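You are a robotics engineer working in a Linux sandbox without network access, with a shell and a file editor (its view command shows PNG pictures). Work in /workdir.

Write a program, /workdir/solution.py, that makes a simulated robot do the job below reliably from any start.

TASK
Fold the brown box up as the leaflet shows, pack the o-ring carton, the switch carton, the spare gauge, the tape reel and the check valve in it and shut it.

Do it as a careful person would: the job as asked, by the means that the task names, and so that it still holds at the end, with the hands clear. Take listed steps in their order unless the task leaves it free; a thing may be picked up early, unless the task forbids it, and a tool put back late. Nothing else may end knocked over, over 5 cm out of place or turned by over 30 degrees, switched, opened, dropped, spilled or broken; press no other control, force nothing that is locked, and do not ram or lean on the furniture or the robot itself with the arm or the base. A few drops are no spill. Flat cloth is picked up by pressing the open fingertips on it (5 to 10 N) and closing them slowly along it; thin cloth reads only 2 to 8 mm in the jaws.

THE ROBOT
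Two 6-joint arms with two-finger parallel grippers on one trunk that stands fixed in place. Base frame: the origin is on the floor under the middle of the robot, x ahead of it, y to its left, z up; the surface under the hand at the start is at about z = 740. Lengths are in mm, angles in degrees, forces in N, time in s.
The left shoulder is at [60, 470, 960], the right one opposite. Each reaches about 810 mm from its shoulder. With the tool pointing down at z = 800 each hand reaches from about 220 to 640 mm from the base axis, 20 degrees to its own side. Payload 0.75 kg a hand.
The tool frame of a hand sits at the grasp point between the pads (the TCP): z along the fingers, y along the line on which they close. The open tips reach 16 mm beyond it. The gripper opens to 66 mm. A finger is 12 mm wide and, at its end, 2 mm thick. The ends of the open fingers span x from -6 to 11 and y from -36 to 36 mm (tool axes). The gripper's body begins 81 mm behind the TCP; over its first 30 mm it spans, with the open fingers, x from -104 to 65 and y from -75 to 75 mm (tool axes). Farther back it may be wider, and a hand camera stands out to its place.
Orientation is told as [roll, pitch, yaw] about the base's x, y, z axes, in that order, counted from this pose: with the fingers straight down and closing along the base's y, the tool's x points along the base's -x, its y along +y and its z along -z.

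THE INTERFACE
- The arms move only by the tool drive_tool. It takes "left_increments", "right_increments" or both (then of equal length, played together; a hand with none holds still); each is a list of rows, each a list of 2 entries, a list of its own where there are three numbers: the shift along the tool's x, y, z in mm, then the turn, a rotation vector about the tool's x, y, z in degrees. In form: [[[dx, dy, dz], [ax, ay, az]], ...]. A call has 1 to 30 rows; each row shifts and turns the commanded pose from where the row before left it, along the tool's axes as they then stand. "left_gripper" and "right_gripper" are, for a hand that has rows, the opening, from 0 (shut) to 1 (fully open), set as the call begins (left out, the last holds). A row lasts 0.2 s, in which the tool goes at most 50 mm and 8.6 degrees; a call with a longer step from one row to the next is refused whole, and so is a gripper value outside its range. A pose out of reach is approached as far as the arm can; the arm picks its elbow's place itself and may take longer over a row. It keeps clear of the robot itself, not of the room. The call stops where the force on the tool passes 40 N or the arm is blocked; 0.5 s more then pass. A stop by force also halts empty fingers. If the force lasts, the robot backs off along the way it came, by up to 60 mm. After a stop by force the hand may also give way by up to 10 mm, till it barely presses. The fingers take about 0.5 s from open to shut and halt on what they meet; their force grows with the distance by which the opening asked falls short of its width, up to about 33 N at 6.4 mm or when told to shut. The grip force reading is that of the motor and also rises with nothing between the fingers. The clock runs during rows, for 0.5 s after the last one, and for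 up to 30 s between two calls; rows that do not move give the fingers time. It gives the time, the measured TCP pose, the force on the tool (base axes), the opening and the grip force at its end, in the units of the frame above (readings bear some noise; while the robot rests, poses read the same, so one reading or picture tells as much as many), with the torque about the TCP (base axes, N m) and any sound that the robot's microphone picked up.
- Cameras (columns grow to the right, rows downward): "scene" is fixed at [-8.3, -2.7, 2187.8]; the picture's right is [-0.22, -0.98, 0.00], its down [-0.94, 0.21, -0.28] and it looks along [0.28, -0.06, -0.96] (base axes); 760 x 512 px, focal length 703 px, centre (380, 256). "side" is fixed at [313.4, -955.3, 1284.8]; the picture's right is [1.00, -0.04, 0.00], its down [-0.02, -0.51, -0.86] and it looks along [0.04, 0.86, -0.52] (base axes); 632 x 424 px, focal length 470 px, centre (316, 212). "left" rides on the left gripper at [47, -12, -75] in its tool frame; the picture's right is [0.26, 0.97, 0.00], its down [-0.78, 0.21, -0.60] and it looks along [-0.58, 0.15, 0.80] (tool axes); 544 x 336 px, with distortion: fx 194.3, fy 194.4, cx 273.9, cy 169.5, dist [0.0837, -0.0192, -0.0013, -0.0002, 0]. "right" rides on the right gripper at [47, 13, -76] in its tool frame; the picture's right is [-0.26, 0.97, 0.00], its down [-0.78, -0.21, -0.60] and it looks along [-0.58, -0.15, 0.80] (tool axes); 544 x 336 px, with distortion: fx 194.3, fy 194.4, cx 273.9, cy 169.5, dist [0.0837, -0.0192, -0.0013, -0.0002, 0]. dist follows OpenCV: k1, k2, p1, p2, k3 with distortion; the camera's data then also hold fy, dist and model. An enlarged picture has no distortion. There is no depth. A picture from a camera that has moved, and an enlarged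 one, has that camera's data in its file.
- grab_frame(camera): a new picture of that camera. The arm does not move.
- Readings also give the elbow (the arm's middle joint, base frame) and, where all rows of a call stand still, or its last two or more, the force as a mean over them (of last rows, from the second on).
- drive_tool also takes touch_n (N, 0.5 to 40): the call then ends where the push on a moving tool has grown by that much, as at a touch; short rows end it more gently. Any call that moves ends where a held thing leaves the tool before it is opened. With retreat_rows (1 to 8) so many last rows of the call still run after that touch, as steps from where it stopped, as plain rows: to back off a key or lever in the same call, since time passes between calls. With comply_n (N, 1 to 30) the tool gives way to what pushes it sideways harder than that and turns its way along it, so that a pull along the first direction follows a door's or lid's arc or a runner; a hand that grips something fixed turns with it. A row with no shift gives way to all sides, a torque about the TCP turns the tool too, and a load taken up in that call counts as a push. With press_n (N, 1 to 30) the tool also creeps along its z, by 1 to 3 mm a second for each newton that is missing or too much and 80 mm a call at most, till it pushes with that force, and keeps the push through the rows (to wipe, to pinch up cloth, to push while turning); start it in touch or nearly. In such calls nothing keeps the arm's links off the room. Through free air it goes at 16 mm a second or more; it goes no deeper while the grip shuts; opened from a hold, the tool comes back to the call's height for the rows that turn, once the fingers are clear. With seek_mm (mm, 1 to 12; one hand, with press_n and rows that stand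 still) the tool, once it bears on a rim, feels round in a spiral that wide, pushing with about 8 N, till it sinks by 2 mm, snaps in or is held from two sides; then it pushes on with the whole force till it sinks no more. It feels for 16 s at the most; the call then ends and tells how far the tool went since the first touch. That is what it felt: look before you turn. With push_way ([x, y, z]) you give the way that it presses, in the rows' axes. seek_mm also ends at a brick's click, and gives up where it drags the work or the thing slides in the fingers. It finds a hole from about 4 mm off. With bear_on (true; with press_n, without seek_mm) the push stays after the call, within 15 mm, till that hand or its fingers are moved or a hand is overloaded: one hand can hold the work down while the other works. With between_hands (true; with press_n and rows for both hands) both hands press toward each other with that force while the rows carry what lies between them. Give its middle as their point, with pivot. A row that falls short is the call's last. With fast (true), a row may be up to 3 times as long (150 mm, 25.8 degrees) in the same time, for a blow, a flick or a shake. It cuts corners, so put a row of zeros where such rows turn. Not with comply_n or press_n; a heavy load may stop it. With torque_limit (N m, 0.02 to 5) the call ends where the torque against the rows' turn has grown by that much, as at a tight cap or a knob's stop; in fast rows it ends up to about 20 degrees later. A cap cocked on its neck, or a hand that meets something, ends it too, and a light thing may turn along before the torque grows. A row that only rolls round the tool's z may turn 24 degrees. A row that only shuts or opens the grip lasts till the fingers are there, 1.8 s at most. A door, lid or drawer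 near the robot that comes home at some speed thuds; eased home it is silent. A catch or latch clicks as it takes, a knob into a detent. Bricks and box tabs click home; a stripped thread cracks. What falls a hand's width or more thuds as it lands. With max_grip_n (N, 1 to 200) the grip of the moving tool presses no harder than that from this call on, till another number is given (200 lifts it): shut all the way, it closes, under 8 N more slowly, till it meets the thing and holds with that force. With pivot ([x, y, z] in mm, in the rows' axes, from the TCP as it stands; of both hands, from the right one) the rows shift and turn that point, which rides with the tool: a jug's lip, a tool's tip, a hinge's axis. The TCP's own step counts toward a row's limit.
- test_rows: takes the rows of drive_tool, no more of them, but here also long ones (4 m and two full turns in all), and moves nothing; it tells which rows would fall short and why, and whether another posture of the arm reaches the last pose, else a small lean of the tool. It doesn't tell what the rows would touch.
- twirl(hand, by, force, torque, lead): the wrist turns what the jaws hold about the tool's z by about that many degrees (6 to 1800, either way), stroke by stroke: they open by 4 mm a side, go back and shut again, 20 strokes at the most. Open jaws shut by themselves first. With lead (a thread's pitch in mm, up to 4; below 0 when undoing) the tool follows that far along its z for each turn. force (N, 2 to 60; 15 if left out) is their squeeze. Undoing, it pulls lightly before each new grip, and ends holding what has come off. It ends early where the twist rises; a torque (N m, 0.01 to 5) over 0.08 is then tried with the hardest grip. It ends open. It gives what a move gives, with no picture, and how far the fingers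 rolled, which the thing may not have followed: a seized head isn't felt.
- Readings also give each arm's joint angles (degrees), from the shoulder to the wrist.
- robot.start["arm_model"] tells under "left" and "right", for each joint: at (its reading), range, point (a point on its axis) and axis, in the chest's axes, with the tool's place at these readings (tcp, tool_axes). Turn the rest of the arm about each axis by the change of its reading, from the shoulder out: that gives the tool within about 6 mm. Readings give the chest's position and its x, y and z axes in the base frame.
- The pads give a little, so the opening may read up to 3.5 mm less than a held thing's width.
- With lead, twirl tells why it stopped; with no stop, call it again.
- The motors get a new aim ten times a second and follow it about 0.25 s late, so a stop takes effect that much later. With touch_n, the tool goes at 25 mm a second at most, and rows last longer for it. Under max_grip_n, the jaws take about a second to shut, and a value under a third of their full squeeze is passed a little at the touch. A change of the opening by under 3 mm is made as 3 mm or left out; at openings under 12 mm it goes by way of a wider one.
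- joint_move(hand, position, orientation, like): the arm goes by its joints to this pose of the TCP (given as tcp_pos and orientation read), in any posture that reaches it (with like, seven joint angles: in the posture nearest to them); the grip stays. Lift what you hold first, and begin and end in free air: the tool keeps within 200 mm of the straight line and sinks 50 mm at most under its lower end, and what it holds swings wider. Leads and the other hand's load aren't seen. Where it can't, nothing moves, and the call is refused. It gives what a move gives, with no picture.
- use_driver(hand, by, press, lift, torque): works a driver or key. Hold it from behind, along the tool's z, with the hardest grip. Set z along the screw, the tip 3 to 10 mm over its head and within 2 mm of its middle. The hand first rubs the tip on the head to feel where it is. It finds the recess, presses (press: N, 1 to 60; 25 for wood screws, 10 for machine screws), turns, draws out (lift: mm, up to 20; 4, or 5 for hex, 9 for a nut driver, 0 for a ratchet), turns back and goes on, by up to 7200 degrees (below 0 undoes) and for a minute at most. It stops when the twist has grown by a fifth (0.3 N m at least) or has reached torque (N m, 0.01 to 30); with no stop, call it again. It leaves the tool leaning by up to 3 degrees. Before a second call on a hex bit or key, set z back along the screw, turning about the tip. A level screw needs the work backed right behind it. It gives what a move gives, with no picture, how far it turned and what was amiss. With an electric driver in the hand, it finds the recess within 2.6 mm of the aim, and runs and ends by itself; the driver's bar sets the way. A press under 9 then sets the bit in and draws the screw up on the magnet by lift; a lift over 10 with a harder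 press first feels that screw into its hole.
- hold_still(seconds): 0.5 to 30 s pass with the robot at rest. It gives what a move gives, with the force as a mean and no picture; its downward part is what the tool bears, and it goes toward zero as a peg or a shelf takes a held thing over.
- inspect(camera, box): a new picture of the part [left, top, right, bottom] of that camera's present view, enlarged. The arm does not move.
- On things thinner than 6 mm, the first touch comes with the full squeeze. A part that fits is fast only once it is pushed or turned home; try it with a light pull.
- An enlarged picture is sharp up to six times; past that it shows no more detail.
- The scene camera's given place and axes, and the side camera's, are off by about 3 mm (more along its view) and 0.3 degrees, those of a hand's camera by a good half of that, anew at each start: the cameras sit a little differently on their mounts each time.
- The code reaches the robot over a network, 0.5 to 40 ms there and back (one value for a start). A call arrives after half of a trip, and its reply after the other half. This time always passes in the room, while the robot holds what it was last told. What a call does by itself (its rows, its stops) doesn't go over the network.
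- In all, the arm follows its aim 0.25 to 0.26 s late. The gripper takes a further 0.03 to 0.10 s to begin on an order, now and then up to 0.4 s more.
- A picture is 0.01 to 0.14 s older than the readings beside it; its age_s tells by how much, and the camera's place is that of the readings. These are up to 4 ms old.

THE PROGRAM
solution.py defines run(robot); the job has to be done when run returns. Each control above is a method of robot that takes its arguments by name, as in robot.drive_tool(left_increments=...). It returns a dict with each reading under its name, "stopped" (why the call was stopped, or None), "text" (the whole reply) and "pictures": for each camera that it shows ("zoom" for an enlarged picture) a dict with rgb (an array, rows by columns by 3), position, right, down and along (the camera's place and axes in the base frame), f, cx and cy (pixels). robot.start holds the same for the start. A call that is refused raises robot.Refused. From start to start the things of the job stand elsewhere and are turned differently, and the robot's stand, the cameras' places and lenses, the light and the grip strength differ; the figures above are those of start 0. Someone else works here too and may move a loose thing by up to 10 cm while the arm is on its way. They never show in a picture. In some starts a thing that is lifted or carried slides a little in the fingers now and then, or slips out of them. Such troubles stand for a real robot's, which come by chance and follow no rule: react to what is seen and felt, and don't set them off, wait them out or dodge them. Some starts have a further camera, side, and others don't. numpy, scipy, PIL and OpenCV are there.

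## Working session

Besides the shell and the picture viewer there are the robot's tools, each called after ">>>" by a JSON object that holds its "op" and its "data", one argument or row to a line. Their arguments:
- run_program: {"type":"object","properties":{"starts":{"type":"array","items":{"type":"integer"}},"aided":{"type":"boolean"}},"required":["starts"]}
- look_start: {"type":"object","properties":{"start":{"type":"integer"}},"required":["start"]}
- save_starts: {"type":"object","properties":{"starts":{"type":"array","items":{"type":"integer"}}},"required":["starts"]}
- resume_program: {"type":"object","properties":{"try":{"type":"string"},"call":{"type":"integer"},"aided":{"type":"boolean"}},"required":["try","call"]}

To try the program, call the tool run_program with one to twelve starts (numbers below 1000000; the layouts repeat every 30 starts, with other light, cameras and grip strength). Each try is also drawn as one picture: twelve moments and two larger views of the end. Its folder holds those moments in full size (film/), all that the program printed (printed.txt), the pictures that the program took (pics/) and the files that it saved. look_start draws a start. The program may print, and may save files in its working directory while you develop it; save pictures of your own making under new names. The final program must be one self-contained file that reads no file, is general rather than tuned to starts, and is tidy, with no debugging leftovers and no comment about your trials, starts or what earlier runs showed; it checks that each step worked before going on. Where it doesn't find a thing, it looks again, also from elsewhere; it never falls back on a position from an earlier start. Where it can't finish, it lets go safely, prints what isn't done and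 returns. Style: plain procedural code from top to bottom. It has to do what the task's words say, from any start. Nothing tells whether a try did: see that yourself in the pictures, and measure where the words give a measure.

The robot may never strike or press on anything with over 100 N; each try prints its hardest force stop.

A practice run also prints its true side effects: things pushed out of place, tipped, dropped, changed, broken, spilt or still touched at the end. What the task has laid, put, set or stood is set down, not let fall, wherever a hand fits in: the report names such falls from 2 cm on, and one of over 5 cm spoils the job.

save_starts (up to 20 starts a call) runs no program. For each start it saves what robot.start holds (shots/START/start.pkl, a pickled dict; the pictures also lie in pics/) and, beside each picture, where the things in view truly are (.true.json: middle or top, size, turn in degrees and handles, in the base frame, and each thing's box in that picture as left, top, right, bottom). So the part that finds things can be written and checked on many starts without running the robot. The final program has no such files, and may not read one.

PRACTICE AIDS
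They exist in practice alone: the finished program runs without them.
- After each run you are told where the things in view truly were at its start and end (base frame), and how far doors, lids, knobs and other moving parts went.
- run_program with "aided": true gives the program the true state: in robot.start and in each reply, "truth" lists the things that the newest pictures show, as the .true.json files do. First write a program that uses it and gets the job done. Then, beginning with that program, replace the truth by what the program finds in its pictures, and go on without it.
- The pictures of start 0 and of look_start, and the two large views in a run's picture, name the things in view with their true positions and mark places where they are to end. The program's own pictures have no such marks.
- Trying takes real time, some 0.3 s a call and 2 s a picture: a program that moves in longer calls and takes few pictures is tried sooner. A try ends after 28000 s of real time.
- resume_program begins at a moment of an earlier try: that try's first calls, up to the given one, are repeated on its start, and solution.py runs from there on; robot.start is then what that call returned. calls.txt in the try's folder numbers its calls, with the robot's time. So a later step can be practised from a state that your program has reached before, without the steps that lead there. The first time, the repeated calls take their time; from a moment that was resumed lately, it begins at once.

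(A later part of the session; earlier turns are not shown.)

```bash
cd /workdir
sed -n '/done turning/,$p' runs/070_start34/log.txt | grep -v -E '^(    r[0-9]|things|   cover|   close)' | sed -e 's/(the readings.*//' | cut -c1-200 | head -90
```

```text
#### done turning the ears in t=1021 real 2169 FE-=95 BE-=94 S-=89 BE+=94 S+=89 FE+=95
== saved s2 at call 451
pinch inner 0.41 right [0, 4, 1]
look43 r 62 [ 0.  -0.   0.   0.   0.1 -0.1] err [ 3.  -2.1  0.1] 
shut r d [-0.1 -4.6  0.1] rot [-0.5  0.2  0. ] F [-0.7 -1.5 21.6] w 52.8 10.2 | BE-=94 box [407. -14. 742.   0.]
    slid 14.9
eased r d [3.5 2.  3.1] rot [ 1.4 -0.3 -0.3] F [ 1.8  2.1 -1.2] w 38.1 0.0 | rim=-1 inner=12 box [402.  14. 742.   1.]
PINCHED inner 11(11) r d [-0.2 -0.  -0.7] rot [ 0.1 -0.1 -0.1] F [ 2.5  2.8 -1.5] w 65.9 0.1 | inner=11 box [400.  14. 742.   0.]
look44 s 304 [] err [ 3.6 -1.7  0.4] 
roll 0.88 right [0, 0, -1] ('left', 0, 60, -40, 35, 0)
look45 r 79 [-0.   0.1 -0.   0.3 -0.   0. ] err [ 3.5 -1.7  0.5] 
open r d [ 2.3 -1.5  0.6] rot [-0.1  0.1 -0.5] F [-2.8 -4.8  1.7] w 40.2 0.1 | front=46 rim=12 inner=48 box [401.  15. 741.   1.]
3 r d [-0.2  6.   6.3] rot [ 0.7 -0.4  0.3] F [-2.4 -2.2  6.9] w 41.0 1.6 | front=84 inner=49
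3.6 r d [0.3 4.8 6. ] rot [ 0.2 -1.   0.6] F [-2.2 -1.4  8.3] w 30.7 2.6 | front=90 inner=57
4 r d [0.1 2.2 3.6] rot [-0.2 -0.9  1. ] F [-1.7 -0.9  6.6] w 30.6 2.5 | front=87 rim=13 inner=84
5 r d [3.5 1.4 5.4] rot [ 0.3 -0.6 -0. ] F [-2.9 -2.8  4.3] w 40.2 0.5 | front=91 rim=10 inner=118 box [401.  16. 741.   1.]
6 r d [3.3 2.5 5.4] rot [ 0.6 -0.8 -0. ] F [-2.9 -1.6  4.7] w 31.8 0.4 | FE-=90 inner=138 FE+=90
low r d [-0.3  4.4  2.4] rot [ 0.2 -0.5  0.3] F [1.4 2.7 3.8] w 39.2 1.2 | inner=139 box [401.  15. 741.   1.]
holder l d [0.4 0.9 1.4] rot [ 1.3 -2.2 -3. ] F [-0.4 -0.5  4.1] w 0.0 25.8 | 
shut r d [ 0.1 -1.7  0.3] rot [-0.3  0.1 -0.2] F [ 2.   2.4 -0.7] w 8.0 32.7 | rim=57 inner=123 S-=90 box [401.  12. 741.   1.]
holder l d [0.2 1.  1.3] rot [ 1.3 -2.1 -2.9] F [-0.4  0.6  4.1] w 0.0 25.9 | 
eased r d [ 0.1 -1.4  0.3] rot [-0.2  0.1 -0.2] F [ 2.2  2.9 -2.3] w 9.3 7.5 | inner=121 box [401.  12. 742.   1.]
drawn r d [ 0.7 -1.9  0.8] rot [-0.1 -0.1 -0.1] F [-1.  -0.7 11.1] w 9.1 6.6 | rim=59 inner=120 box [401.  12. 741.   1.]
drawn r d [-0.  -2.4 -3.8] rot [-0.3 -0.1  0.3] F [ 0.6  2.4 12.2] w 9.0 7.0 | 
freed r d [ 0.3  1.  -0.2] rot [0.2 0.  0.1] F [-0.7  1.1 -3.1] w 24.3 0.9 | rim=46 box [401.  13. 742.   1.]
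rim r d [-0.2  1.4 -0.6] rot [-0.2 -0.6  0.6] F [-0.5  1.4 23. ] w 0.0 26.4 | front=49 rim=33 inner=89 box [401.   9. 741.   1.]
look46 s 197 [] err [ 3.2 -1.8 -0.1] front=90(50) rim=90(32) inner=90(79)
look47 ss 325 [] err [ 3.1 -1.5 -0.2] rim=90(32) inner=90(79)
roll 0.87 right [0, 0, -1] ('left', 0, 60, -40, 35, 0)
look48 r 63 [-0.  -0.1 -0.  -0.  -0.1 -0.2] err [ 3.2 -1.3 -0.2] rim=54(32) inner=60(79)
again r d [ 5.3 -2.2 15.9] rot [ 1.2 -0.5  0.1] F [-12.8 -18.7  26.6] w 36.2 0.1 | FE-=92 rim=53 inner=68 FE+=92 box [403.  11. 741.   2.]
again r d [ 7.5 -5.4 15.4] rot [ 1.3 -0.6 -0.3] F [-12.5 -18.8  24.8] w 32.6 0.0 | FE-=94 FE+=94 box [404.  12. 741.   2.]
again r d [ 9.6 -6.1 16.1] rot [ 1.  -0.3 -0.7] F [-13.6 -17.9  24.3] w 29.1 0.1 | FE-=105 front=54 rim=54 inner=66 FE+=105 box [405.  13. 741.   3.]
again r d [ 8.9  2.9 19.5] rot [ 1.5 -1.  -0.7] F [-5.3 -8.  19.4] w 25.0 0.0 | FE-=114 front=70 rim=51 S-=92 FE+=98 box [406.  13. 741.   3.]
again r d [ 8.5  5.5 20.3] rot [ 1.8 -1.1 -0.7] F [-4.5 -7.  18.3] w 24.8 0.2 | FE-=120 front=77 rim=46 inner=68 FE+=95
3.6 r d [ 9.   5.5 22.5] rot [ 1.6 -1.1 -0.5] F [-9.5 -6.9 25.6] w 27.8 0.0 | FE-=116 front=74 rim=48
4 r d [ 9.   5.1 24.9] rot [ 1.8 -1.2 -0.4] F [-10.4  -7.7  27.8] w 27.8 0.0 | 
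5 r d [ 8.4 20.4 43. ] rot [ 4.  -2.7 -0. ] F [-9.7 -7.3 31.1] w 31.7 0.0 | FE-=126 front=86 rim=52 inner=56
6 r d [ 8.3 18.6 40.7] rot [ 3.7 -3.   0.5] F [-6.5 -4.1 27.8] w 32.6 0.1 | FE-=120 front=82 inner=59
  !! stopped in row 3 (right hand): the force on the tool passed its limit at 44 N 
roll_front was stopped: stopped in row 3 (right hand): the force on the tool passed its limit at 44 N 
look49 s 211 [] err [ 2.7 -1.8 -0.3] FE+=90(95) FE-=90(95) front=90(52) rim=90(32) inner=90(77)
look50 ss 310 [] err [ 2.7 -1.1 -0.3] FE+=90(95) FE-=90(95) front=48(52) rim=90(32) inner=90(77)
roll 1.07 right [0, 0, -1] ('left', 0, 60, -40, 45, -90)
look51 r 54 [ 0.   0.   0.   0.   0.  -0.1] err [ 2.8 -1.1 -0.3] FE+=90(95) FE-=90(95) rim=54(32) inner=60(77)
again r d [ 3.7 -2.  16.1] rot [ 1.2 -0.3  0. ] F [-13.1 -17.9  24.2] w 36.2 0.1 | FE-=95 front=50 rim=54 inner=68 S+=92 box [407.  16. 741.   4.]
again r d [ 5.6 -6.  15.7] rot [ 1.1 -0.2 -0.3] F [-13.6 -18.6  24.6] w 32.6 0.1 | front=51 box [408.  17. 741.   4.]
again r d [ 7.5 -3.1 18. ] rot [ 1.2 -0.4 -0.3] F [-10.  -14.2  22. ] w 29.0 0.0 | front=59 rim=56 inner=64 box [409.  18. 741.   4.]
again r d [ 6.6  4.6 20.3] rot [ 1.9 -0.7 -0.3] F [-5.8 -8.4 19.3] w 26.6 0.0 | front=72 rim=49 inner=71 FE+=96
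again r d [ 6.4  7.1 18.9] rot [ 1.7 -0.8 -0.3] F [-3.6 -5.2 16.5] w 22.2 0.0 | front=80 inner=74 FE+=95
3.6 r d [ 6.3  9.3 22.1] rot [ 1.7 -1.8  0.1] F [-4.3  0.1 20.7] w 28.0 0.1 | FE-=92 front=79 rim=52 inner=73 FE+=92
4 r d [ 6.3  8.9 24.6] rot [ 1.7 -1.6  0.2] F [-7.  -1.1 22. ] w 28.0 0.0 | rim=50 inner=74
5 r d [ 5.7 19.7 38.1] rot [ 3.7 -2.3 -0.5] F [-6.4 -4.1 28. ] w 31.7 0.1 | FE-=90 front=86 rim=75 inner=62 FE+=90
6 r d [ 5.4 21.2 33.9] rot [ 3.8 -2.7  0.3] F [-2.2  1.8 21.7] w 32.0 0.0 | front=88 rim=79 inner=74 FE+=90
low r d [ 4.7 25.9 40.3] rot [ 4.3 -3.1  0.5] F [ 1.2  5.5 28.9] w 38.1 0.1 | rim=90 inner=63 box [409.  17. 742.   4.]
holder l d [ 0.6  3.7 -1.8] rot [ 1.8 -2.5 -2.3] F [ 0.3 -0.8  2.4] w 0.0 25.9 | 
  !! stopped in row 2 (right hand): the force on the tool passed its limit at 42 N 
roll_front was stopped: stopped in row 2 (right hand): the force on the tool passed its limit at 42 N 
look52 s 189 [] err [ 3.  -1.2  0.2] front=90(52) rim=90(41) inner=90(78)
look53 ss 330 [] err [ 2.6 -1.1  0.1] rim=90(41) inner=90(78)
roll 1.18 right [20, 0, -1] ('left', 0, 60, -20, 45, -90)
look54 r 66 [-0.  -0.  -0.  -0.4 -0.2 -0. ] err [ 2.3 -1.   0. ] rim=54(41) inner=60(78)
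again r d [ 4.8 -5.1 12.9] rot [ 0.6 -0.3  0.2] F [-11.1 -15.1  21.5] w 35.8 0.0 | FE-=89 front=48 rim=81 back=1 inner=38 BE+=94 box [409.   0. 741.   6.]
again r d [ 7.8 -8.7 12.4] rot [ 0.6 -0.3 -0.2] F [-10.8 -16.8  19.9] w 32.6 0.0 |  box [411.   1. 741.   6.]
again r d [ 10.2 -11.9  11.8] rot [ 0.6 -0.4 -0.7] F [-10.7 -16.1  19.4] w 29.1 0.1 | front=50 box [412.   2. 741.   7.]
again r d [ 13.2 -13.3  11.9] rot [ 0.6 -0.2 -1.2] F [-10.4 -15.7  17.3] w 25.9 0.0 | FE-=93 front=53 inner=36 FE+=93 box [413.   3. 741.   7.]
again r d [11.2 -0.7 17.7] rot [ 1.4 -0.9 -0.9] F [-3.5 -6.1 16.6] w 24.3 0.0 | FE-=96 front=72 rim=75 inner=40 FE+=95 box [413.   3. 741.   8.]
3.6 r d [11.7 -3.  19.1] rot [ 0.5 -1.8  0.1] F [-7.7 -6.9 22.5] w 28.6 0.0 | FE-=89 front=65 rim=80 inner=33 S-=91 FE+=89
4 r d [11.8 -3.4 21.4] rot [ 0.9 -1.9  0.1] F [-10.3  -9.4  25.6] w 28.6 0.1 | 
  !! stopped in row 2 (right hand): the force on the tool passed its limit at 40 N 
roll_front was stopped: stopped in row 2 (right hand): the force on the tool passed its limit at 40 N 
look55 s 209 [] err [ 3.2 -2.3  0.4] front=90(52) rim=90(50) inner=90(50)
look56 ss 335 [] err [ 2.7 -2.   0.3] rim=90(50) inner=90(50)
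drag [372. -10.  -0.] {'right': ('right', 0, -30, -40, 15, 90), 'left': ('left', 0, 265, 40, 15, 0)}
   lack [-0.8  1.3 -0. ] [5.4 2.  0. ] front=51 rim=49 inner=50 box [381. -11. 741.   2.]
   lack [-0.5  1.7 -0. ] [5.5 2.1 0. ]  box [380. -11. 741.   2.]
   lack [ 0.6  0.5 -0. ] [4.2 0.3 0. ]  box [382.  -9. 741.   3.]
look57 s 210 [] err [ 3.4 -1.8  0.2] rim=54(49) inner=60(50)
roll 0.91 right [0, 0, -1] ('left', 0, 60, -40, 35, 0)
look58 r 64 [ 0.  -0.  -0.   0.2  0.1  0. ] err [ 3.4 -1.9  0.2] rim=54(49) inner=60(50)
again r d [ 3.4 -2.6 12.4] rot [ 0.7 -0.1  0.1] F [-10.2 -15.6  22.7] w 36.3 0.0 | front=46 rim=92 inner=26 box [385.  -5. 741.   4.]
again r d [ 5.5 -6.3 11.6] rot [ 0.7 -0.2 -0.1] F [-12.5 -17.8  22.1] w 32.8 0.1 | rim=94 inner=24 box [385.  -4. 741.   4.]
again r d [ 8.  -9.3 10.5] rot [ 0.6  0.1 -0.9] F [-11.9 -18.7  24.4] w 29.4 0.0 | FE-=90 front=48 rim=96 inner=21 FE+=90 box [386.  -3. 741.   5.]
again r d [  9.4 -10.9  11. ] rot [ 0.6 -0.  -0.9] F [-12.9 -20.6  23.6] w 26.2 0.0 | FE-=100 front=51 rim=97 inner=18 FE+=100 box [387.  -2. 741.   5.]
again r d [ 8.1  1.7 16.6] rot [ 1.7 -0.6 -0.4] F [-5.7 -8.7 19.3] w 22.2 0.1 | FE-=106 front=72 rim=88 inner=21 FE+=105
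3.6 r d [ 7.9  4.5 20.3] rot [ 1.5 -1.8  0.1] F [-6.5 -5.6 23.8] w 28.3 0.0 | FE-=92 front=70 FE+=92
4 r d [ 7.9  4.1 22.6] rot [ 1.5 -1.9  0.4] F [-8.1 -7.5 27.6] w 28.3 0.1 | 
  !! stopped in row 3 (right hand): the force on the tool passed its limit at 40 N 
roll_front was stopped: stopped in row 3 (right hand): the force on the tool passed its limit at 40 N 
look59 s 181 [] err [ 3.6 -2.2  0.4] front=90(52) rim=90(53) inner=90(48)
```

```bash
cd /workdir; sed -n '/done locking/,$p' runs/070_start49/log.txt | grep -v -E '^(    r[0-9]|things|   cover|   close|    b[0-9]|   lack)' | sed -e 's/(the readings.*//' | cut -c1-200 | tail -75
```

```text
#### done locking the front wall t=1320 real 2646 BE+=94 S+=91 BE-=94 FE+=90 inner=97 rim=82 front=90 FE-=90 S-=91
== saved s3 at call 579
drag [408.  90. 180.] {'left': ('left', 0, -30, 40, 15, 0), 'right': ('right', 0, 265, -40, 15, -90)}
look50 s 292 [] err [ 1.8  2.7 -0.1] rim=90(82) inner=90(97)
pinch wing+ 0.01 right [10, 0, 1]
look51 r 46 [-0.   0.  -0.1  0.2 -0.1 -0. ] err [ 1.3  2.4 -0.2] rim=90(82) inner=90(97)
shut r d [-1.9 -1.5  0.5] rot [ 0.   0.4 -0.8] F [-0.4 -3.2 22.8] w 47.8 8.5 |  box [413.  79. 742. 179.]
  !! stopped in row 2 (right hand): the held thing left the tool; the commanded pose is now the measured one
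    slid 17.7
eased r d [ 1.7 -0.9 -0.2] rot [-0.1 -0.2  0.1] F [ 0.9  0.8 -0.7] w 28.5 0.1 | W+=15 box [421.  83. 742. 180.]
PINCHED wing+ 17(15) r d [-0.2  0.3  0.9] rot [0.  0.1 0.1] F [ 2.3  3.  -1.7] w 65.9 0.1 |  box [ 422.   83.  742. -180.]
look52 s 261 [] err [1.4 2.5 0.2] rim=90(82) inner=90(97)
pinch wing- 1.34 right [45, 0, -1]
look53 r 55 [-0.   0.1  0.1 -0.2  0.2  0.1] err [1.5 3.  0.3] rim=90(82) inner=90(97)
shut r d [3.1 1.  0.8] rot [ 0.6 -0.3 -0.1] F [ 0.9 -0.3 18.7] w 46.9 9.4 |  box [ 423.   83.  742. -180.]
  !! stopped in row 1 (right hand): the held thing left the tool; the commanded pose is now the measured one
    slid -1.9
eased r d [-0.6  0.2 -1.6] rot [ 0.1  0.2 -0.1] F [-0.9  1.  -1.9] w 28.6 0.0 | W-=11 box [ 409.   88.  742. -179.]
PINCHED wing- 13(11) r d [ 0.5 -1.3  0.3] rot [ 0.1 -0.3 -0.2] F [-5.5 -3.3  1. ] w 65.6 0.0 |  box [409.  89. 742. 180.]
look54 s 279 [] err [ 2.   2.4 -0.2] rim=90(82) inner=90(97)
bend wing- 1.17 right [20, 7, -1] ('left', 60, 155, 20, 35, -90)
look55 r 50 [-0.  -0.1  0.  -0.   0.1  0. ] err [ 2.2  2.6 -0.1] rim=90(82) inner=90(97)
press -7.2 r d [-13.6   7.    0.7] rot [-0.1  1.9  0.5] F [-4.7 -1.5 16.1] w 64.3 0.1 | W-=172 box [411.  89. 742. 179.]
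look56 s 276 [] err [ 1.4  1.8 -0.2] rim=90(82) inner=90(97)
look57 ss 373 [] err [ 1.   1.6 -0.1] rim=90(82) inner=90(97)
bend wing+ 1.49 left [10, 35, -1] ('right', -60, 275, 40, 35, 0)
look58 l 65 [ 0.   0.   0.  -0.2 -0.  -0. ] err [ 1.2  1.7 -0.1] rim=90(82) inner=90(97)
press -6.9 l d [19.8 10.7  1.5] rot [ 0.9 -2.5  0.5] F [-3.5  6.6 11.9] w 65.9 0.1 | W-=92 W+=172
press -10.6 l d [19.7 10.7  1.4] rot [ 1.  -2.4  0.2] F [-0.3 -1.5 14.4] w 65.8 0.1 | 
look59 s 238 [] err [2.  2.5 0. ] rim=90(82) inner=90(97) W+=91(98)
look60 ss 332 [] err [ 1.8  2.3 -0. ] rim=90(82) inner=90(97)
drag [372.  10. 180.] {'left': ('left', 0, -30, 20, 15, 90), 'right': ('right', 0, 265, 20, 15, 0)}
look61 s 213 [] err [1.7 2.2 0.3] rim=90(82) inner=90(97)
pinch flap 0.02 right [0, 0, -1]
look62 r 45 [ 0.   0.  -0.  -0.1  0.  -0.2] err [1.7 2.2 0.2] rim=90(82) inner=90(97)
shut r d [ 0.3 -4.6  1.4] rot [-0.2 -0.  -0.1] F [-3.1 -2.9 30.3] w 45.8 9.2 | BE-=94 box [381.  12. 741. 180.]
    slid 1.9
guard ('left', 84, 151, 0, 35, -90)
  !! left hand out of reach, approached as far as the arm can: row 29 (row 29: the arm would meet the other arm; short by 4.0 mm and 0.0 degrees)
  !! right hand out of reach, approached as far as the arm can: row 1 (row 1: the arm would meet the other arm; short by 9.0 mm and 1.0 degrees)
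  !! stopped in row 2 (right hand): the held thing left the tool; the commanded pose is now the measured one
  !! left hand out of reach, approached as far as the arm can: row 1 (row 1: the arm would meet the other arm; short by 17.0 mm and 1.0 degrees)
  !! right hand out of reach, approached as far as the arm can: row 1 (row 1: the arm would meet the other arm; short by 12.0 mm and 2.0 degrees)
pinch was stopped: a pose is out of reach
  !! right hand out of reach, approached as far as the arm can: row 2 (row 2: the arm would meet the other arm; short by 3.0 mm and 0.0 degrees)
The left hand goes on from its reading: it found no way there; nothing moved
  !! right hand out of reach, approached as far as the arm can: row 15 (row 15: joint 6 at its end (1 is at the shoulder); short by 14.0 mm and 2.0 degrees)
Traceback (most recent call last):
  File "solution.py", line 753, in look_over
    park()
    ~~~~^^
  File "solution.py", line 809, in park
    drive({hand: swing(hand, poses[hand]) for hand in away})
    ~~~~~^^^^^^^^^^^^^^^^^^^^^^^^^^^^^^^^^^^^^^^^^^^^^^^^^^^
  File "solution.py", line 225, in drive
    raise Trouble(stopped)
<run_path>.Trouble: a pose is out of reach

FAILED creasing the lid's wings and flap a pose is out of reach
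== saved f4 at call 760
fail BE+=93 flap=24 W+=129 box [360. -79. 742. 155.]
```

```bash
cd /workdir; ls; wc -l core.py box.py plan.py see.py find.py ops.py pack.py lid.py main.py; cat ops.py
```

```text
box.py
box_063.py
boxpose.json
calres.pkl
conc.py
core.py
dev.py
devrun.py
final.py
find.py
geo_fit.py
idfit.py
lab.py
lib.py
lid.py
lid_063.py
loader.py
main.py
mkdev.sh
mkfinal.py
mont.py
o1.txt
o2.txt
ops.py
ops_063.py
ops_pinch_old.py
ops_sweep_old.py
opt2d.py
pack.py
pics
plan.py
runs
see.py
see_063.py
shots
sim2d.py
solution.py
start0
t1.py
t10.py
t11.py
t12.py
t13.py
t14.py
t15.py
t16.py
t17.py
t18.py
t19.py
t2.py
t20.py
t21.py
t22.py
t23.py
t24.py
t25.py
t26.py
t27.py
t28.py
t29.py
t3.py
t30.py
t31.py
t32.py
t33.py
t34.py
t4.py
t5.py
t6.py
t7.py
t8.py
t9.py
tools.py
v
v066
v069
v070
  256 core.py
  237 box.py
   97 plan.py
  261 see.py
  164 find.py
  489 ops.py
  153 pack.py
  210 lid.py
  231 main.py
 2098 total


SHIFTS = {"side+": (-70, -35, 0, 35, 70), "side-": (-70, -35, 0, 35, 70), "inner": (-22, 0, 22),
          "wing+": (-45, -20, 10), "wing-": (-10, 20, 45), "flap": (-50, 0, 50)}
WIDTH = {"side+": 52.9, "side-": 52.9, "inner": 51.2, "wing+": 44.5, "wing-": 44.5, "flap": 44.5}
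REST = np.zeros(3)


def sprung(angle):
    """Where a crease comes to rest after being bent this far."""
    return max(0.0, 0.58 * angle - 8)


def crease(name, shift=0.0):
    """A point on a crease, so far along it from the panel's middle; the ways out, up and along."""
    parent, point, way, _ = PANELS[name]
    R, t = placed(S.box)[parent]
    out, middle = np.array([*way, 0.0]), GRIDS[name].mean(0)
    along = np.cross(out, UP)
    place = np.array([*point, 0.0])
    return R @ (place + along * ((middle - place) @ along + shift)) + t, R @ out, R[:, 2], R @ along


def raised(pose, height=55.0):
    return (pose[0] + height * UP, *pose[1:])


def slants(shifts):
    """Ways for either hand to stand across a crease, each with how much it is disliked."""
    return [((slant / 45) ** 2 + (shift / 90) ** 2, hand, shift, slant, flip)
            for hand in HANDS for shift in shifts for slant in range(-35, 36, 7) for flip in (1, -1)]


def others_than(name):
    return card_points(S.box, [n for n in PANELS if n not in family(name)]), 0, 12


def go(poses, grips=None):
    """Bring hands from where they wait to poses over the work."""
    drive({hand: swing(hand, raised(pose, 40)[:2]) + line((pose[0] + 40 * UP, pose[1], REST), (*pose[:2], REST), 20)
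           for hand, pose in poses.items()}, {hand: pose[2] for hand, pose in poses.items()}, wait=3)


def pinch_pose(name, shift, slant, flip, angle, width):
    """One fingertip just inside a crease, the other beyond the panel's edge and turned up by an angle."""
    point, out, up, along = crease(name, shift)
    tip = point - 7 * out + (1.5 + 5 * abs(np.sin(np.radians(slant)))) * up
    T = turn(along, angle)
    return tip + T @ out * width / 2, T @ frame(turn(out, slant) @ -up, flip * out), width


def plan_pinch(name):
    def poses(hand, *way):
        flat = pinch_pose(name, *way, -2.6, 66)
        return [raised(flat), flat] + [pinch_pose(name, *way, angle, 55) for angle in (23, 46)]
    point, out = crease(name)[:2]
    overhang = shortfall(point[0] + out[0] * (WIDTH[name] + 7) - S.table.front, 3, 10)
    options = [((slant / 10) ** 2 + (shift / 150) ** 2 + overhang, hand, shift, slant, flip) for hand in HANDS
               for shift in SHIFTS[name] for slant in (-12, -8, -4, 0, 4, 8, 12) for flip in (1, -1)]
    return ranked(options, poses, [around(), others_than(name)])[0]


def plan_guard(name, hand, pose):
    """How the other hand can hold the card down beside a hand that pinches a panel."""
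    p, R, width = pose
    y0 = 221 if PANELS[name][0] == "lid" else 0
    places = [(x, y0 + y) for x in range(-84, 85, 42) for y in range(-70, 71, 35)]
    return plan_hold(other(hand), places, card_points(S.box), [pose, (p - 45 * R[:, 2], R, width)], p)


def pull_free(name, hand):
    """Pull out a fingertip that is wedged in a crease, while the other hand holds the card down."""
    (p, R), width = where(hand), opening(hand) + 4
    hold = plan_guard(name, hand, (p, R, width))[1]
    note("guard", hold)
    go({hold[0]: raised(hold_pose(*hold), 30)})
    hold_down(hold, 25)
    snap("guard", 150, hold[0], True)
    move(hand, (None, None, REST), grip=width)
    move(hand, p - 45 * R[:, 2], (None, None, -12 * R[:, 2]), (None, None, REST), pace=6)
    snap("pulled", 150, hand, True)
    let_go(hold[0])


def pinch(name):
    """Start a flat panel: pinch it between its edge and its crease, and roll it up."""
    cost, (hand, *way) = plan_pinch(name)
    note("pinch", name, round(cost, 2), hand, way)
    afford(cost)
    out, amend = crease(name)[1], np.eye(3)
    span, flat = min(66, WIDTH[name] + 12), -np.degrees(3 / (WIDTH[name] + 7))

    def at(angle, width, push, inward=0.0):
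        (p, R, _), tip = pinch_pose(name, *way, angle, width), pinch_pose(name, *way, angle, 0)[0]
        return tip + amend @ (p - tip), amend @ R, -push * UP - inward * out

    def rolled():
        across = where(hand)[1][:, 1]
        return np.degrees(np.arcsin(across[2] * np.sign(across @ out)))

    def nipped():
        return opening(hand) > WIDTH[name] - 12
    go({hand: (*raised(at(flat, span, 0), 30)[:2], span)})
    look_close(hand, low=name)
    move(hand, raised(at(flat, span, 0), 6), pace=8)
    settle(hand)
    aim, push = flat - 0.2, 16.0
    move(hand, at(aim, span, 0), at(aim, span, push), pace=4)
    for _ in range(3):
        if rolled() - flat > 0.45:
            aim -= rolled() - flat
            move(hand, at(aim, span, push))
    move(hand, grip=25, wait=5, max_grip_n=11)
    width = opening(hand)
    top = 0.0 if nipped() else 40.0  # Jaws that shut much further have met a panel that stands up already.
    show(hand, "shut")
    for angle in (2, 6, 10, 15, 20, 25, 31, 37) + (42,) * (name != "inner"):
        if not nipped():
            break
        force = S.reply[hand + "_contact_force"]
        push = min(22 + max(0.0, 16 - force[2]), push + min(6.0, 0.7 * ((34 if angle < 31 else 27) - np.linalg.norm(force))))
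        move(hand, at(angle, width - angle / 12, push * (1 - 0.3 * (angle / 46) ** 3), 3), pace=8, wait=0, max_grip_n=14 if angle > 2 else 11)
        note("    r%d ph%.1f th%.1f w%.1f P%.0f" % (angle, rolled(), true_angles().get(name, 0), opening(hand) - WIDTH[name], push), np.degrees(rotvec(pinch_pose(name, *way, angle, 0)[1].T @ where(hand)[1])), np.round(S.reply[hand + "_contact_force"]))
        amend = turn(np.degrees(rotvec(pinch_pose(name, *way, angle, 0)[1] @ where(hand)[1].T)), 0.8) @ amend
        top = rolled() if nipped() else top
    S.box[name], amend = min(sprung(top), 11 if name == "inner" else 90), np.eye(3)
    width = opening(hand)
    move(hand, (None, None, -6 * UP), wait=0)
    note("    slid %.1f" % (width - opening(hand)))
    if top > 30 and nipped() and opening(hand) > width - 2:
        pull_free(name, hand)
    else:
        move(hand, (S.arm[hand].goal[0] + 4 * UP, None, REST), grip=opening(hand) + 3.5, pace=6, wait=1)
        show(hand, "eased")
        move(hand, raised(at(min(angle, 30), 66, 0), 8), raised(at(min(angle, 12), 66, 0), 14), grip=66, pace=10, wait=0)
    move(hand, raised(at(0, 66, 0), 45), grip=66, pace=10)
    show(hand, "PINCHED %s %.0f(%.0f)" % (name, S.box[name], true_angles().get(name, 0)))


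def started(name):
    """Whether a panel stands far enough off the table for a fingertip to get under it."""
    return S.box[name] > 10


def hold_pose(hand, x, y, veer, tilt, roll):
    """Shut fingers standing on the card at a place given in the box's axes."""
    p = box_point(x, y, 3 + 3 * np.sin(np.radians(tilt)))
    return p, outward(hand, p, veer, tilt, roll), 0


def stands(hand, places):
    """Ways for a hand to stand on these places, each with how much it is disliked."""
    return [((tilt / 60) ** 2 + (veer / 80) ** 2, hand, x, y, veer, tilt, roll) for x, y in places
            if box_point(x, y)[0] > S.table.front + 12 for veer in (-40, -20, 0, 20, 40) for tilt in (15, 25, 35, 45) for roll in (-90, 0, 90)]


def plan_hold(hand, places, card, partner, near=None):
    """How a hand can hold the box down, clear of the card and of the other hand, and if need be near a point."""
    def poses(*option):
        return [raised(hold_pose(*option)), hold_pose(*option)]
    options = [(dislike + (0 if near is None else np.linalg.norm(box_point(*way[1:3]) - near) / 60), *way)
               for dislike, *way in stands(hand, places)]
    return ranked(options, poses, [around(), (card, 2, 12), (hand_points(partner), 25, 60) if near is None else (hand_points(partner), 8, 40)])[0]


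def plan_pair(options, poses_of, obstacles, places, card):
    """The best way for one hand to work while the other holds the box down."""
    ways, pairs = ranked(options, poses_of, obstacles), []
    for hand in HANDS:
        for cost, way in [w for w in ways if w[1][0] == hand][:3]:
            more, hold = plan_hold(other(hand), places, card, poses_of(*way))
            pairs.append((cost + more, way, hold))
    return min(pairs, key=lambda pair: pair[0])


def hold_down(hold, force):
    hand, (p, R, _) = hold[0], hold_pose(*hold)
    move(hand, (p + 8 * UP, R), pace=12, wait=0)
    move(hand, p, (p, R, -force * UP), pace=4)


def let_go(hand):
    p = S.arm[hand].goal[0]
    move(hand, (p, None, REST), p + 8 * UP, p + 60 * UP, pace=12, wait=0)


def between(goal, k):
    """The box, part of the way from how it is to a goal."""
    return {**S.box, **{name: S.box[name] + k * (value - S.box[name]) for name, value in goal.items()}}


def drag(x, y, yaw):
    """Slide the box over the table under the fingertips of both hands."""
    goal = {"x": x, "y": y, "yaw": S.box["yaw"] + wrap(yaw - S.box["yaw"])}
    front = HANDS[int(np.cos(np.radians(S.box["yaw"])) > 0)]

    def spot(k, place):
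        R, t = placed(between(goal, k))["base"]
        return R @ [*place, 0] + t

    def poses(hand, *hold):
        p, R, _ = hold_pose(hand, *hold)
        return [(p + spot(k, hold[:2]) - spot(0, hold[:2]) + z * UP, R, 0) for k, z in ((0, 55), (0, 0), (0.5, 0), (1, 0))]
    holds = {}
    for hand, ys in ((front, (-30, -60) if S.box["front"] > 5 else (-60, -110)), (other(front), (220, 265))):
        options = [(dislike + (y == ys[0]) / 2, hand, x, y, *way) for dislike, _, x, y, *way in stands(hand, [(0, y) for y in ys])]
        holds[hand] = ranked(options, poses, [around(), (card_points(S.box), 2, 12)])[0][1]
    note("drag", np.array(list(goal.values())), holds)
    go({hand: raised(hold_pose(*hold), 40) for hand, hold in holds.items()})
    paths = {}
    for hand, hold in holds.items():
        p, R, _ = hold_pose(*hold)
        way = [p + spot(k, hold[1:3]) - spot(0, hold[1:3]) for k in np.linspace(0, 1, 21)]
        paths[hand] = [(p, R, -7 * UP)] + [(b, R, 2.8 * unit(b - a) - 7 * UP) for a, b in zip(way, way[1:])]
    drive({hand: route(hand, [path[0][0] + 6 * UP], 12) for hand, path in paths.items()}, wait=0)
    drive({hand: route(hand, [path[0][0], path[0]], 4) for hand, path in paths.items()}, wait=1)
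    drive({hand: route(hand, path[1:], 30) for hand, path in paths.items()})

    def lack(hand):
        return (paths[hand][-1][0] - where(hand)[0]) * [1, 1, 0]
    for _ in range(3):
        note("   lack", lack("left"), lack("right"), angles())
        if max(np.linalg.norm(lack(hand)) for hand in HANDS) > 4:
            drive({hand: route(hand, [S.arm[hand].goal[0] + np.clip(lack(hand), -20, 20)], 6) for hand in HANDS})
    ends = {hand: paths[hand][-1][0] - lack(hand) for hand in HANDS}
    drive({hand: route(hand, [(p, None, -7 * UP), (p, None, REST), p + 8 * UP, p + 60 * UP], 12) for hand, p in ends.items()}, wait=0)
    S.box.update(goal)


def bend_pose(name, box, shift, slant, flip, lap):
    """The outer finger behind a panel of the box as it would stand, lapping the panel's edge."""
    _, point, way, _ = PANELS[name]
    R, t = placed(box)[name]
    way, middle = np.array([*way, 0.0]), GRIDS[name].mean(0)
    along, out = np.cross(way, UP), placed(box)["base"][0] @ way
    edge = R @ (np.array([*point, -1.5]) + along * (middle @ along + shift) + WIDTH[name] * way) + t
    tip = edge - lap * (UP if R @ way @ out > 0 else R @ way)
    tip[2] = max(tip[2], TABLE + 4) + 5 * abs(np.sin(np.radians(slant)))
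    return tip - 33 * out, frame(turn(out, slant) @ -UP, flip * out), 66


def plan_bend(name, goal):
    root = next(iter(goal))
    out = crease(root)[1]
    states = [between(goal, k) for k in np.linspace(0, 1, 5)]
    card = np.vstack([card_points(box) for box in states])
    y0 = 0 if PANELS[root][0] == "base" else 215
    places = [(x, y0 + y) for x in (-60, 0, 60) for y in (-60, 60)]

    def poses(hand, *way):
        path = [bend_pose(name, box, *way, 10) for box in states]
        return [raised(path[0]), (path[0][0] + 7 * out, *path[0][1:])] + path
    return plan_pair(slants(SHIFTS[name]), poses, [around(), others_than(root)], places, card)


def bend(name, goal):
    """With the box held down, push a panel by its edge till the creases stand at the goal's angles."""
    cost, (hand, *way), hold = plan_bend(name, goal)
    note("bend", name, round(cost, 2), hand, way, hold)
    afford(cost)
    root = next(iter(goal))
    go({hand: raised(bend_pose(name, S.box, *way, 0), 25), hold[0]: raised(hold_pose(*hold), 60)})
    look_close(hand, low=name)
    hold_down(hold, 15)
    hinge, out, _, along = crease(root)
    laps = min(14, bend_pose(name, S.box, 0, 0, 1, 0)[0][2] - TABLE - 3), 20 if "wing" in name else 14

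    def at(k, effort=1.0):
        box = between(goal, k)
        p, R, _ = bend_pose(name, box, *way, np.interp(k, (0.25, 0.55), laps))
        arm = p + 33 * out - hinge
        arm -= (arm @ along) * along
        push = (1.0 * box[root] + 15) * np.cross(along, arm) / (arm @ arm) - 2.2 * max(0.0, unit(arm) @ out) * out
        return p + lead * out, R, effort * push
    lead, first, last = 0.0, S.box[root], goal[root]
    p, R, _ = at(0)
    move(hand, (p + 7 * out + 25 * UP, R), p + 7 * out, at(0, 0), pace=6, wait=0)
    marks = [0] + [(angle - first) / (last - first) for angle in (60, 90, 110, 125, 140, 155) if first + 10 < angle < last - 5] + [1]
    for start, end in zip(marks, marks[1:]):
        move(hand, *[at(k) for k in np.linspace(start, end, int(30 * (end - start)) + 2)], pace=4, wait=1)
        ahead = (at(end)[0] - lead * out - where(hand)[0]) @ out
        note("    b%.0f true %.0f ahead %.1f high %.1f" % (between(goal, end)[root], true_angles().get(root, 0), ahead, where(hand)[0][2] - at(end)[0][2]))
        lead = np.clip(lead + ahead, 0, 14)
    high = np.inf
    for _ in range(4):
        p, R, push = S.arm[hand].goal
        before, high = high, where(hand)[0][2] - p[2]
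        show(hand, "press %.1f" % push[2])
        if high < 1 or push[2] < -22 or before - 0.8 < high < 6:
            break
        move(hand, (p, R, push - min(7.0, 2.5 * high) * UP))
    move(hand, *[at(k, max(0.0, 2.5 * k - 1.5)) for k in np.linspace(1, 0.35, 10)], pace=8, wait=0)
    move(hand, S.arm[hand].goal[0] + 5 * out, S.arm[hand].goal[0] + 5 * out + 50 * UP, pace=12, wait=0)
    let_go(hold[0])
    S.box.update({crease: sprung(angle) for crease, angle in goal.items()})


def ear_pose(name, hand, veer, tilt, flip, angle, width):
    """Fingers astride an ear that stands at an angle, leaning along it away from their shoulder."""
    side = PANELS[name][0]
    sx, sy = np.sign(GRIDS[name].mean(0)[:2])
    R, t = placed({**S.box, name: angle, side: 90})[name]
    p = R @ [sx * 132, sy * (83.25 + 46), 0] + t
    across = placed({**S.box, name: max(angle, -15), side: 90})[name][0][:, 2]
    z = outward(hand, p, veer, tilt)[:, 2]
    return p, frame(z - (z @ across) * across, flip * across), width


def plan_ear(name, far):
    def poses(*way):
        first = ear_pose(name, *way, S.box[name], 36)
        return [raised(first), first] + [ear_pose(name, *way, angle, 11) for angle in np.linspace(max(S.box[name], -15), far, 9)]
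    options = [((tilt / 30) ** 2, hand, veer, tilt, flip) for hand in HANDS
               for veer, tilt in [(0, 0)] + [(v, t) for v in (-40, 0, 40) for t in (12, 24)] for flip in (1, -1)]
    card = np.vstack([card_points({**S.box, name: angle}) for angle in (S.box[name], 60, 120)])
    return plan_pair(options, poses, [around(), others_than(PANELS[name][0])], [(x, y) for x in (-55, 0, 55) for y in (-55, 0, 55)], card)


def fold_ear(name, far):
    """With the box held down, take an ear between the fingers and turn it well past square so that it stays."""
    cost, way, hold = plan_ear(name, far)
    hand, side = way[0], PANELS[name][0]
    note("ear", name, round(cost, 2), way, hold)
    afford(cost)

    def at(angle, effort):
        return (*ear_pose(name, *way, angle, 0)[:2], effort * placed({**S.box, name: angle})[name][0][:, 2])
    lie = crease(side)[1] * 45 * np.cos(np.radians(S.box[side]))
    p, R, _ = at(S.box[name], 0)
    go({hand: (p + lie + 50 * UP, R, 36), hold[0]: raised(hold_pose(*hold), 70)})
    look_close(hand)
    hold_down(hold, 12)
    p, R, _ = at(S.box[name], 0)
    first = max(S.box[name], -15)
    move(hand, (p + lie + 25 * UP, R), p + lie, at(first, 0), pace=8, wait=1)
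    move(hand, grip=5.5, wait=7)
    show(hand, "forked")
    move(hand, *[at(angle, np.clip(angle / 150, 0.2, 0.5)) for angle in np.linspace(first, far, 26)], pace=8)
    snap("far", 150, hand)
    move(hand, *[at(angle, 0) for angle in np.linspace(far, 88, 12)], pace=8, wait=0)
    p = S.arm[hand].goal[0]
    move(hand, grip=16, wait=2)
    move(hand, p + 6 * UP, p + 60 * UP, pace=12, wait=0)
    let_go(hold[0])
    S.box.update({name: sprung(far), side: 90.0})


def squeeze_pose(name, tilt, flip, angle, gap):
    """One finger behind an ear that stands at an angle, the other so far outside the side wall."""
    sx, sy = np.sign(GRIDS[name].mean(0)[:2])
    inside, along = 47 * np.sin(np.radians(angle)) + 1.5, 47 * np.cos(np.radians(angle))
    width, across = min(66, inside + 1.5 + gap), unit(box_point(1, 0) - box_point(0, 0))
    p = box_point(sx * (101.5 - inside + width / 2), sy * (83.25 + along + 10 + max(0.0, -sy * tilt) / 4), 32)
    return p, turn(across, -tilt) @ frame(-UP, flip * across), width


def plan_squeeze(name):
    def poses(hand, *way):
        path = [squeeze_pose(name, *way, angle, gap) for angle, gap in ((50, 20), (120, 20), (175, 0))]
        return [raised(path[0])] + path
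    options = [((tilt / 25) ** 2, hand, tilt, flip) for hand in HANDS for tilt in range(-24, 25, 8) for flip in (1, -1)]
    card = np.vstack([card_points({**S.box, name: angle}) for angle in (90, 130)])
    return plan_pair(options, poses, [around(), others_than(PANELS[name][0])], [(x, y) for x in (-55, 0, 55) for y in (-55, 0, 55)], card)


def squeeze_ear(name):
    """With the box held down, squeeze an ear flat against its side wall, so that it comes to rest square."""
    cost, (hand, *way), hold = plan_squeeze(name)
    note("squeeze", name, round(cost, 2), hand, way, hold)
    afford(cost)
    first = S.box[name] - 25
    go({hand: raised(squeeze_pose(name, *way, first, 30), 50), hold[0]: raised(hold_pose(*hold), 70)})
    look_close(hand)
    hold_down(hold, 12)
    move(hand, *[squeeze_pose(name, *way, angle, 30)[:2] for angle in np.linspace(first, 120, 8)], pace=8, wait=0)
    for angle, gap in ((128, 16), (136, 11), (145, 7), (154, 4), (164, 2), (178, 0), (165, 0), (152, 0), (138, 0), (120, 0), (85, 2)):
        p, R, width = squeeze_pose(name, *way, angle, gap)
        move(hand, (p, R), pace=5, grip=width, wait=7 if width < 12 else 1, max_grip_n=10)
        if angle in (145, 178, 120):
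            snap(str(angle), 150, hand)
    move(hand, squeeze_pose(name, *way, 75, 12)[0], grip=squeeze_pose(name, *way, 75, 12)[2], pace=5)
    let_go(hand)
    let_go(hold[0])
    S.box[name] = 93.0


# How the front wall rolls: the angles of its three creases, the hand's tilt, and how far from the edge it pushes.
ROLL = np.array([(0, 0, 11, 40, 15), (20, 4, 20, 40, 15), (58, 11, 27, 40, 20), (89, 20, 35, 40, 39),
                 (91, 62, 37, 38, 39), (91, 92, 42, 18, 20), (91, 95, 61, 0, 13)], float)


def roll_state(k):
    *angles, tilt, lap = (np.interp(k, range(len(ROLL)), column) for column in ROLL.T)
    return {**S.box, **{name: max(angle, S.box[name]) for name, angle in zip(("front", "rim", "inner"), angles)}}, tilt, lap


def roll_pose(shift, slant, flip, k, width=None, gap=6):
    """The inner finger on the inner wall's outer face and, without a width, the outer one so far behind the front wall."""
    box, tilt, lap = roll_state(k)
    R, t = placed(box)["inner"]
    hinge, out, _, along = crease("front")
    T, wall = turn(along, -tilt), -R[:, 1]
    back = turn(along, 22 - tilt) @ UP
    edge = R @ [shift, -197.5, -1.5] + t
    tip = edge - 15 * back + 2 * T @ out if np.cross(wall, back) @ along > 0 else edge - lap * wall
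    tip -= back * min(0.0, tip[2] - TABLE - 3)
    if width is None:
        inward = placed(box)["front"][0][:, 2]
        width = min(60.0, gap - ((tip - hinge) @ inward + 1.5) / (T @ out @ inward))
    return tip + T @ out * width / 2, T @ frame(turn(out, slant) @ -UP, flip * out), width, R[:, 2]


def plan_roll():
    def poses(hand, *way):
        path = [roll_pose(*way, k, width)[:3] for k, width in ((0, 0), (1, 0), (2, 40), (3, 40), (4, None), (5, None), (6, None))]
        return [raised(path[0])] + path
    card = np.vstack([card_points(roll_state(k)[0]) for k in (0, 3, 4)])
    options = [((slant / 6) ** 2 + (shift / 60) ** 2, hand, shift, slant, flip)
               for hand in HANDS for shift in (-20, 0, 20) for slant in (-12, -6, 0, 6, 12) for flip in (1, -1)]
    return plan_pair(options, poses, [around(), others_than("front")], [(x, y) for x in (-40, 0, 40) for y in (30, 60)], card)


def roll_front():
    """With the box held down, raise the front wall, roll the inner wall over the ears and squeeze its tabs home."""
    cost, (hand, *way), hold = plan_roll()
    note("roll", round(cost, 2), hand, way, hold)
    afford(cost)
    out, fresh = crease("front")[1], S.box["front"] < 25

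    def at(k, width, effort=1.0, gap=6):
        p, R, _, push = roll_pose(*way, k, width, gap)
        return p, R, effort * (np.interp(k, (2, 3, 4, 5), (1, 3, 3, 0.5)) * push - 2.0 * max(0.0, 1 - k / 2) * out)
    p, R, _ = at(0, 0) if fresh else at(2, 44)
    go({hand: (p + 10 * out + 40 * UP, R, 0 if fresh else 44), hold[0]: raised(hold_pose(*hold), 70)})
    look_close(hand, low="inner" if fresh else "front")
    hold_down(hold, 15)
    if fresh:
        p, R, _ = at(0, 0)
        move(hand, (p + 10 * out + 20 * UP, R), p + 10 * out, pace=8)
        move(hand, at(0, 0, 0), *[at(k, 0) for k in np.linspace(0, 1.6, 20)], pace=4)
        for k, width in ((1.7, 10), (1.8, 20), (1.9, 30), (2, 40)):
            move(hand, at(k, width), pace=8, grip=width, wait=1)
        snap("open", 150, hand)
        move(hand, *[at(k, 40) for k in np.linspace(2, 3, 16)], pace=5)
        snap("3", 150, hand)
    else:
        for k in (2, 2.25, 2.5, 2.75, 3):
            move(hand, at(k, None, 0, 0), pace=5, grip=roll_pose(*way, k, None, 0)[2], wait=1)
            snap("again", 150, hand)
    for k in (3.3, 3.6, 4, 4.33, 4.67, 5, 5.33, 5.67, 6):
        move(hand, at(k, None), pace=4, grip=roll_pose(*way, k)[2], wait=1)
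        if k in (3.6, 4, 5, 6):
            snap(str(k), 150, hand)
    S.box.update(front=51.0, rim=54.0, inner=60.0, **dict.fromkeys(("side+", "side-", "front ear+", "front ear-"), 90.0))
    move(hold[0], (None, None, -9 * UP), wait=0)
    seat_tabs(hand, *at(6, None)[:2], roll_pose(*way, 6)[2] + 8)
    let_go(hand)
    let_go(hold[0])


def seat_tabs(hand, p, R, width):
    """Squeeze the inner wall against the front wall, draw it down into the slots and press on the rim."""
    hinge, out = crease("front")[:2]
    p = np.array([*p[:2], TABLE + 12])
    move(hand, (p + 2 * out, R, -2 * UP), pace=4, grip=width)
    snap("low", 150, hand)
    show(other(hand), "holder")
    p += out * ((hinge - 3.4 * out - p) @ out)
    for _ in range(7):
        move(hand, (p + UP, None, REST), pace=3, grip=0, wait=7, max_grip_n=200)
        snap("shut", 150, hand)
        if opening(hand) < 9.6:
            break
        move(hand, p - 4 * UP, grip=opening(hand) + 4, wait=3)
    show(other(hand), "holder")
    move(hand, wait=5, max_grip_n=5)
    snap("eased", 150, hand)
    move(hand, (p - 3 * UP, None, -8 * UP), pace=2)
    snap("drawn", 150, hand)
    move(hand, (p - 6 * UP, None, -14 * UP), pace=2)
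    snap("drawn", 150, hand)
    move(hand, (p - 6 * UP, None, REST), grip=24, wait=3, max_grip_n=200)
    snap("freed", 150, hand)
    move(hand, p + 61 * UP, pace=10, wait=0)
    rim = box_point(0, -81, 57)
    move(hand, rim + 12 * UP, grip=0, wait=5)
    settle(hand)
    move(hand, rim, (rim, None, -22 * UP), pace=3)
    show(hand, "rim")
```

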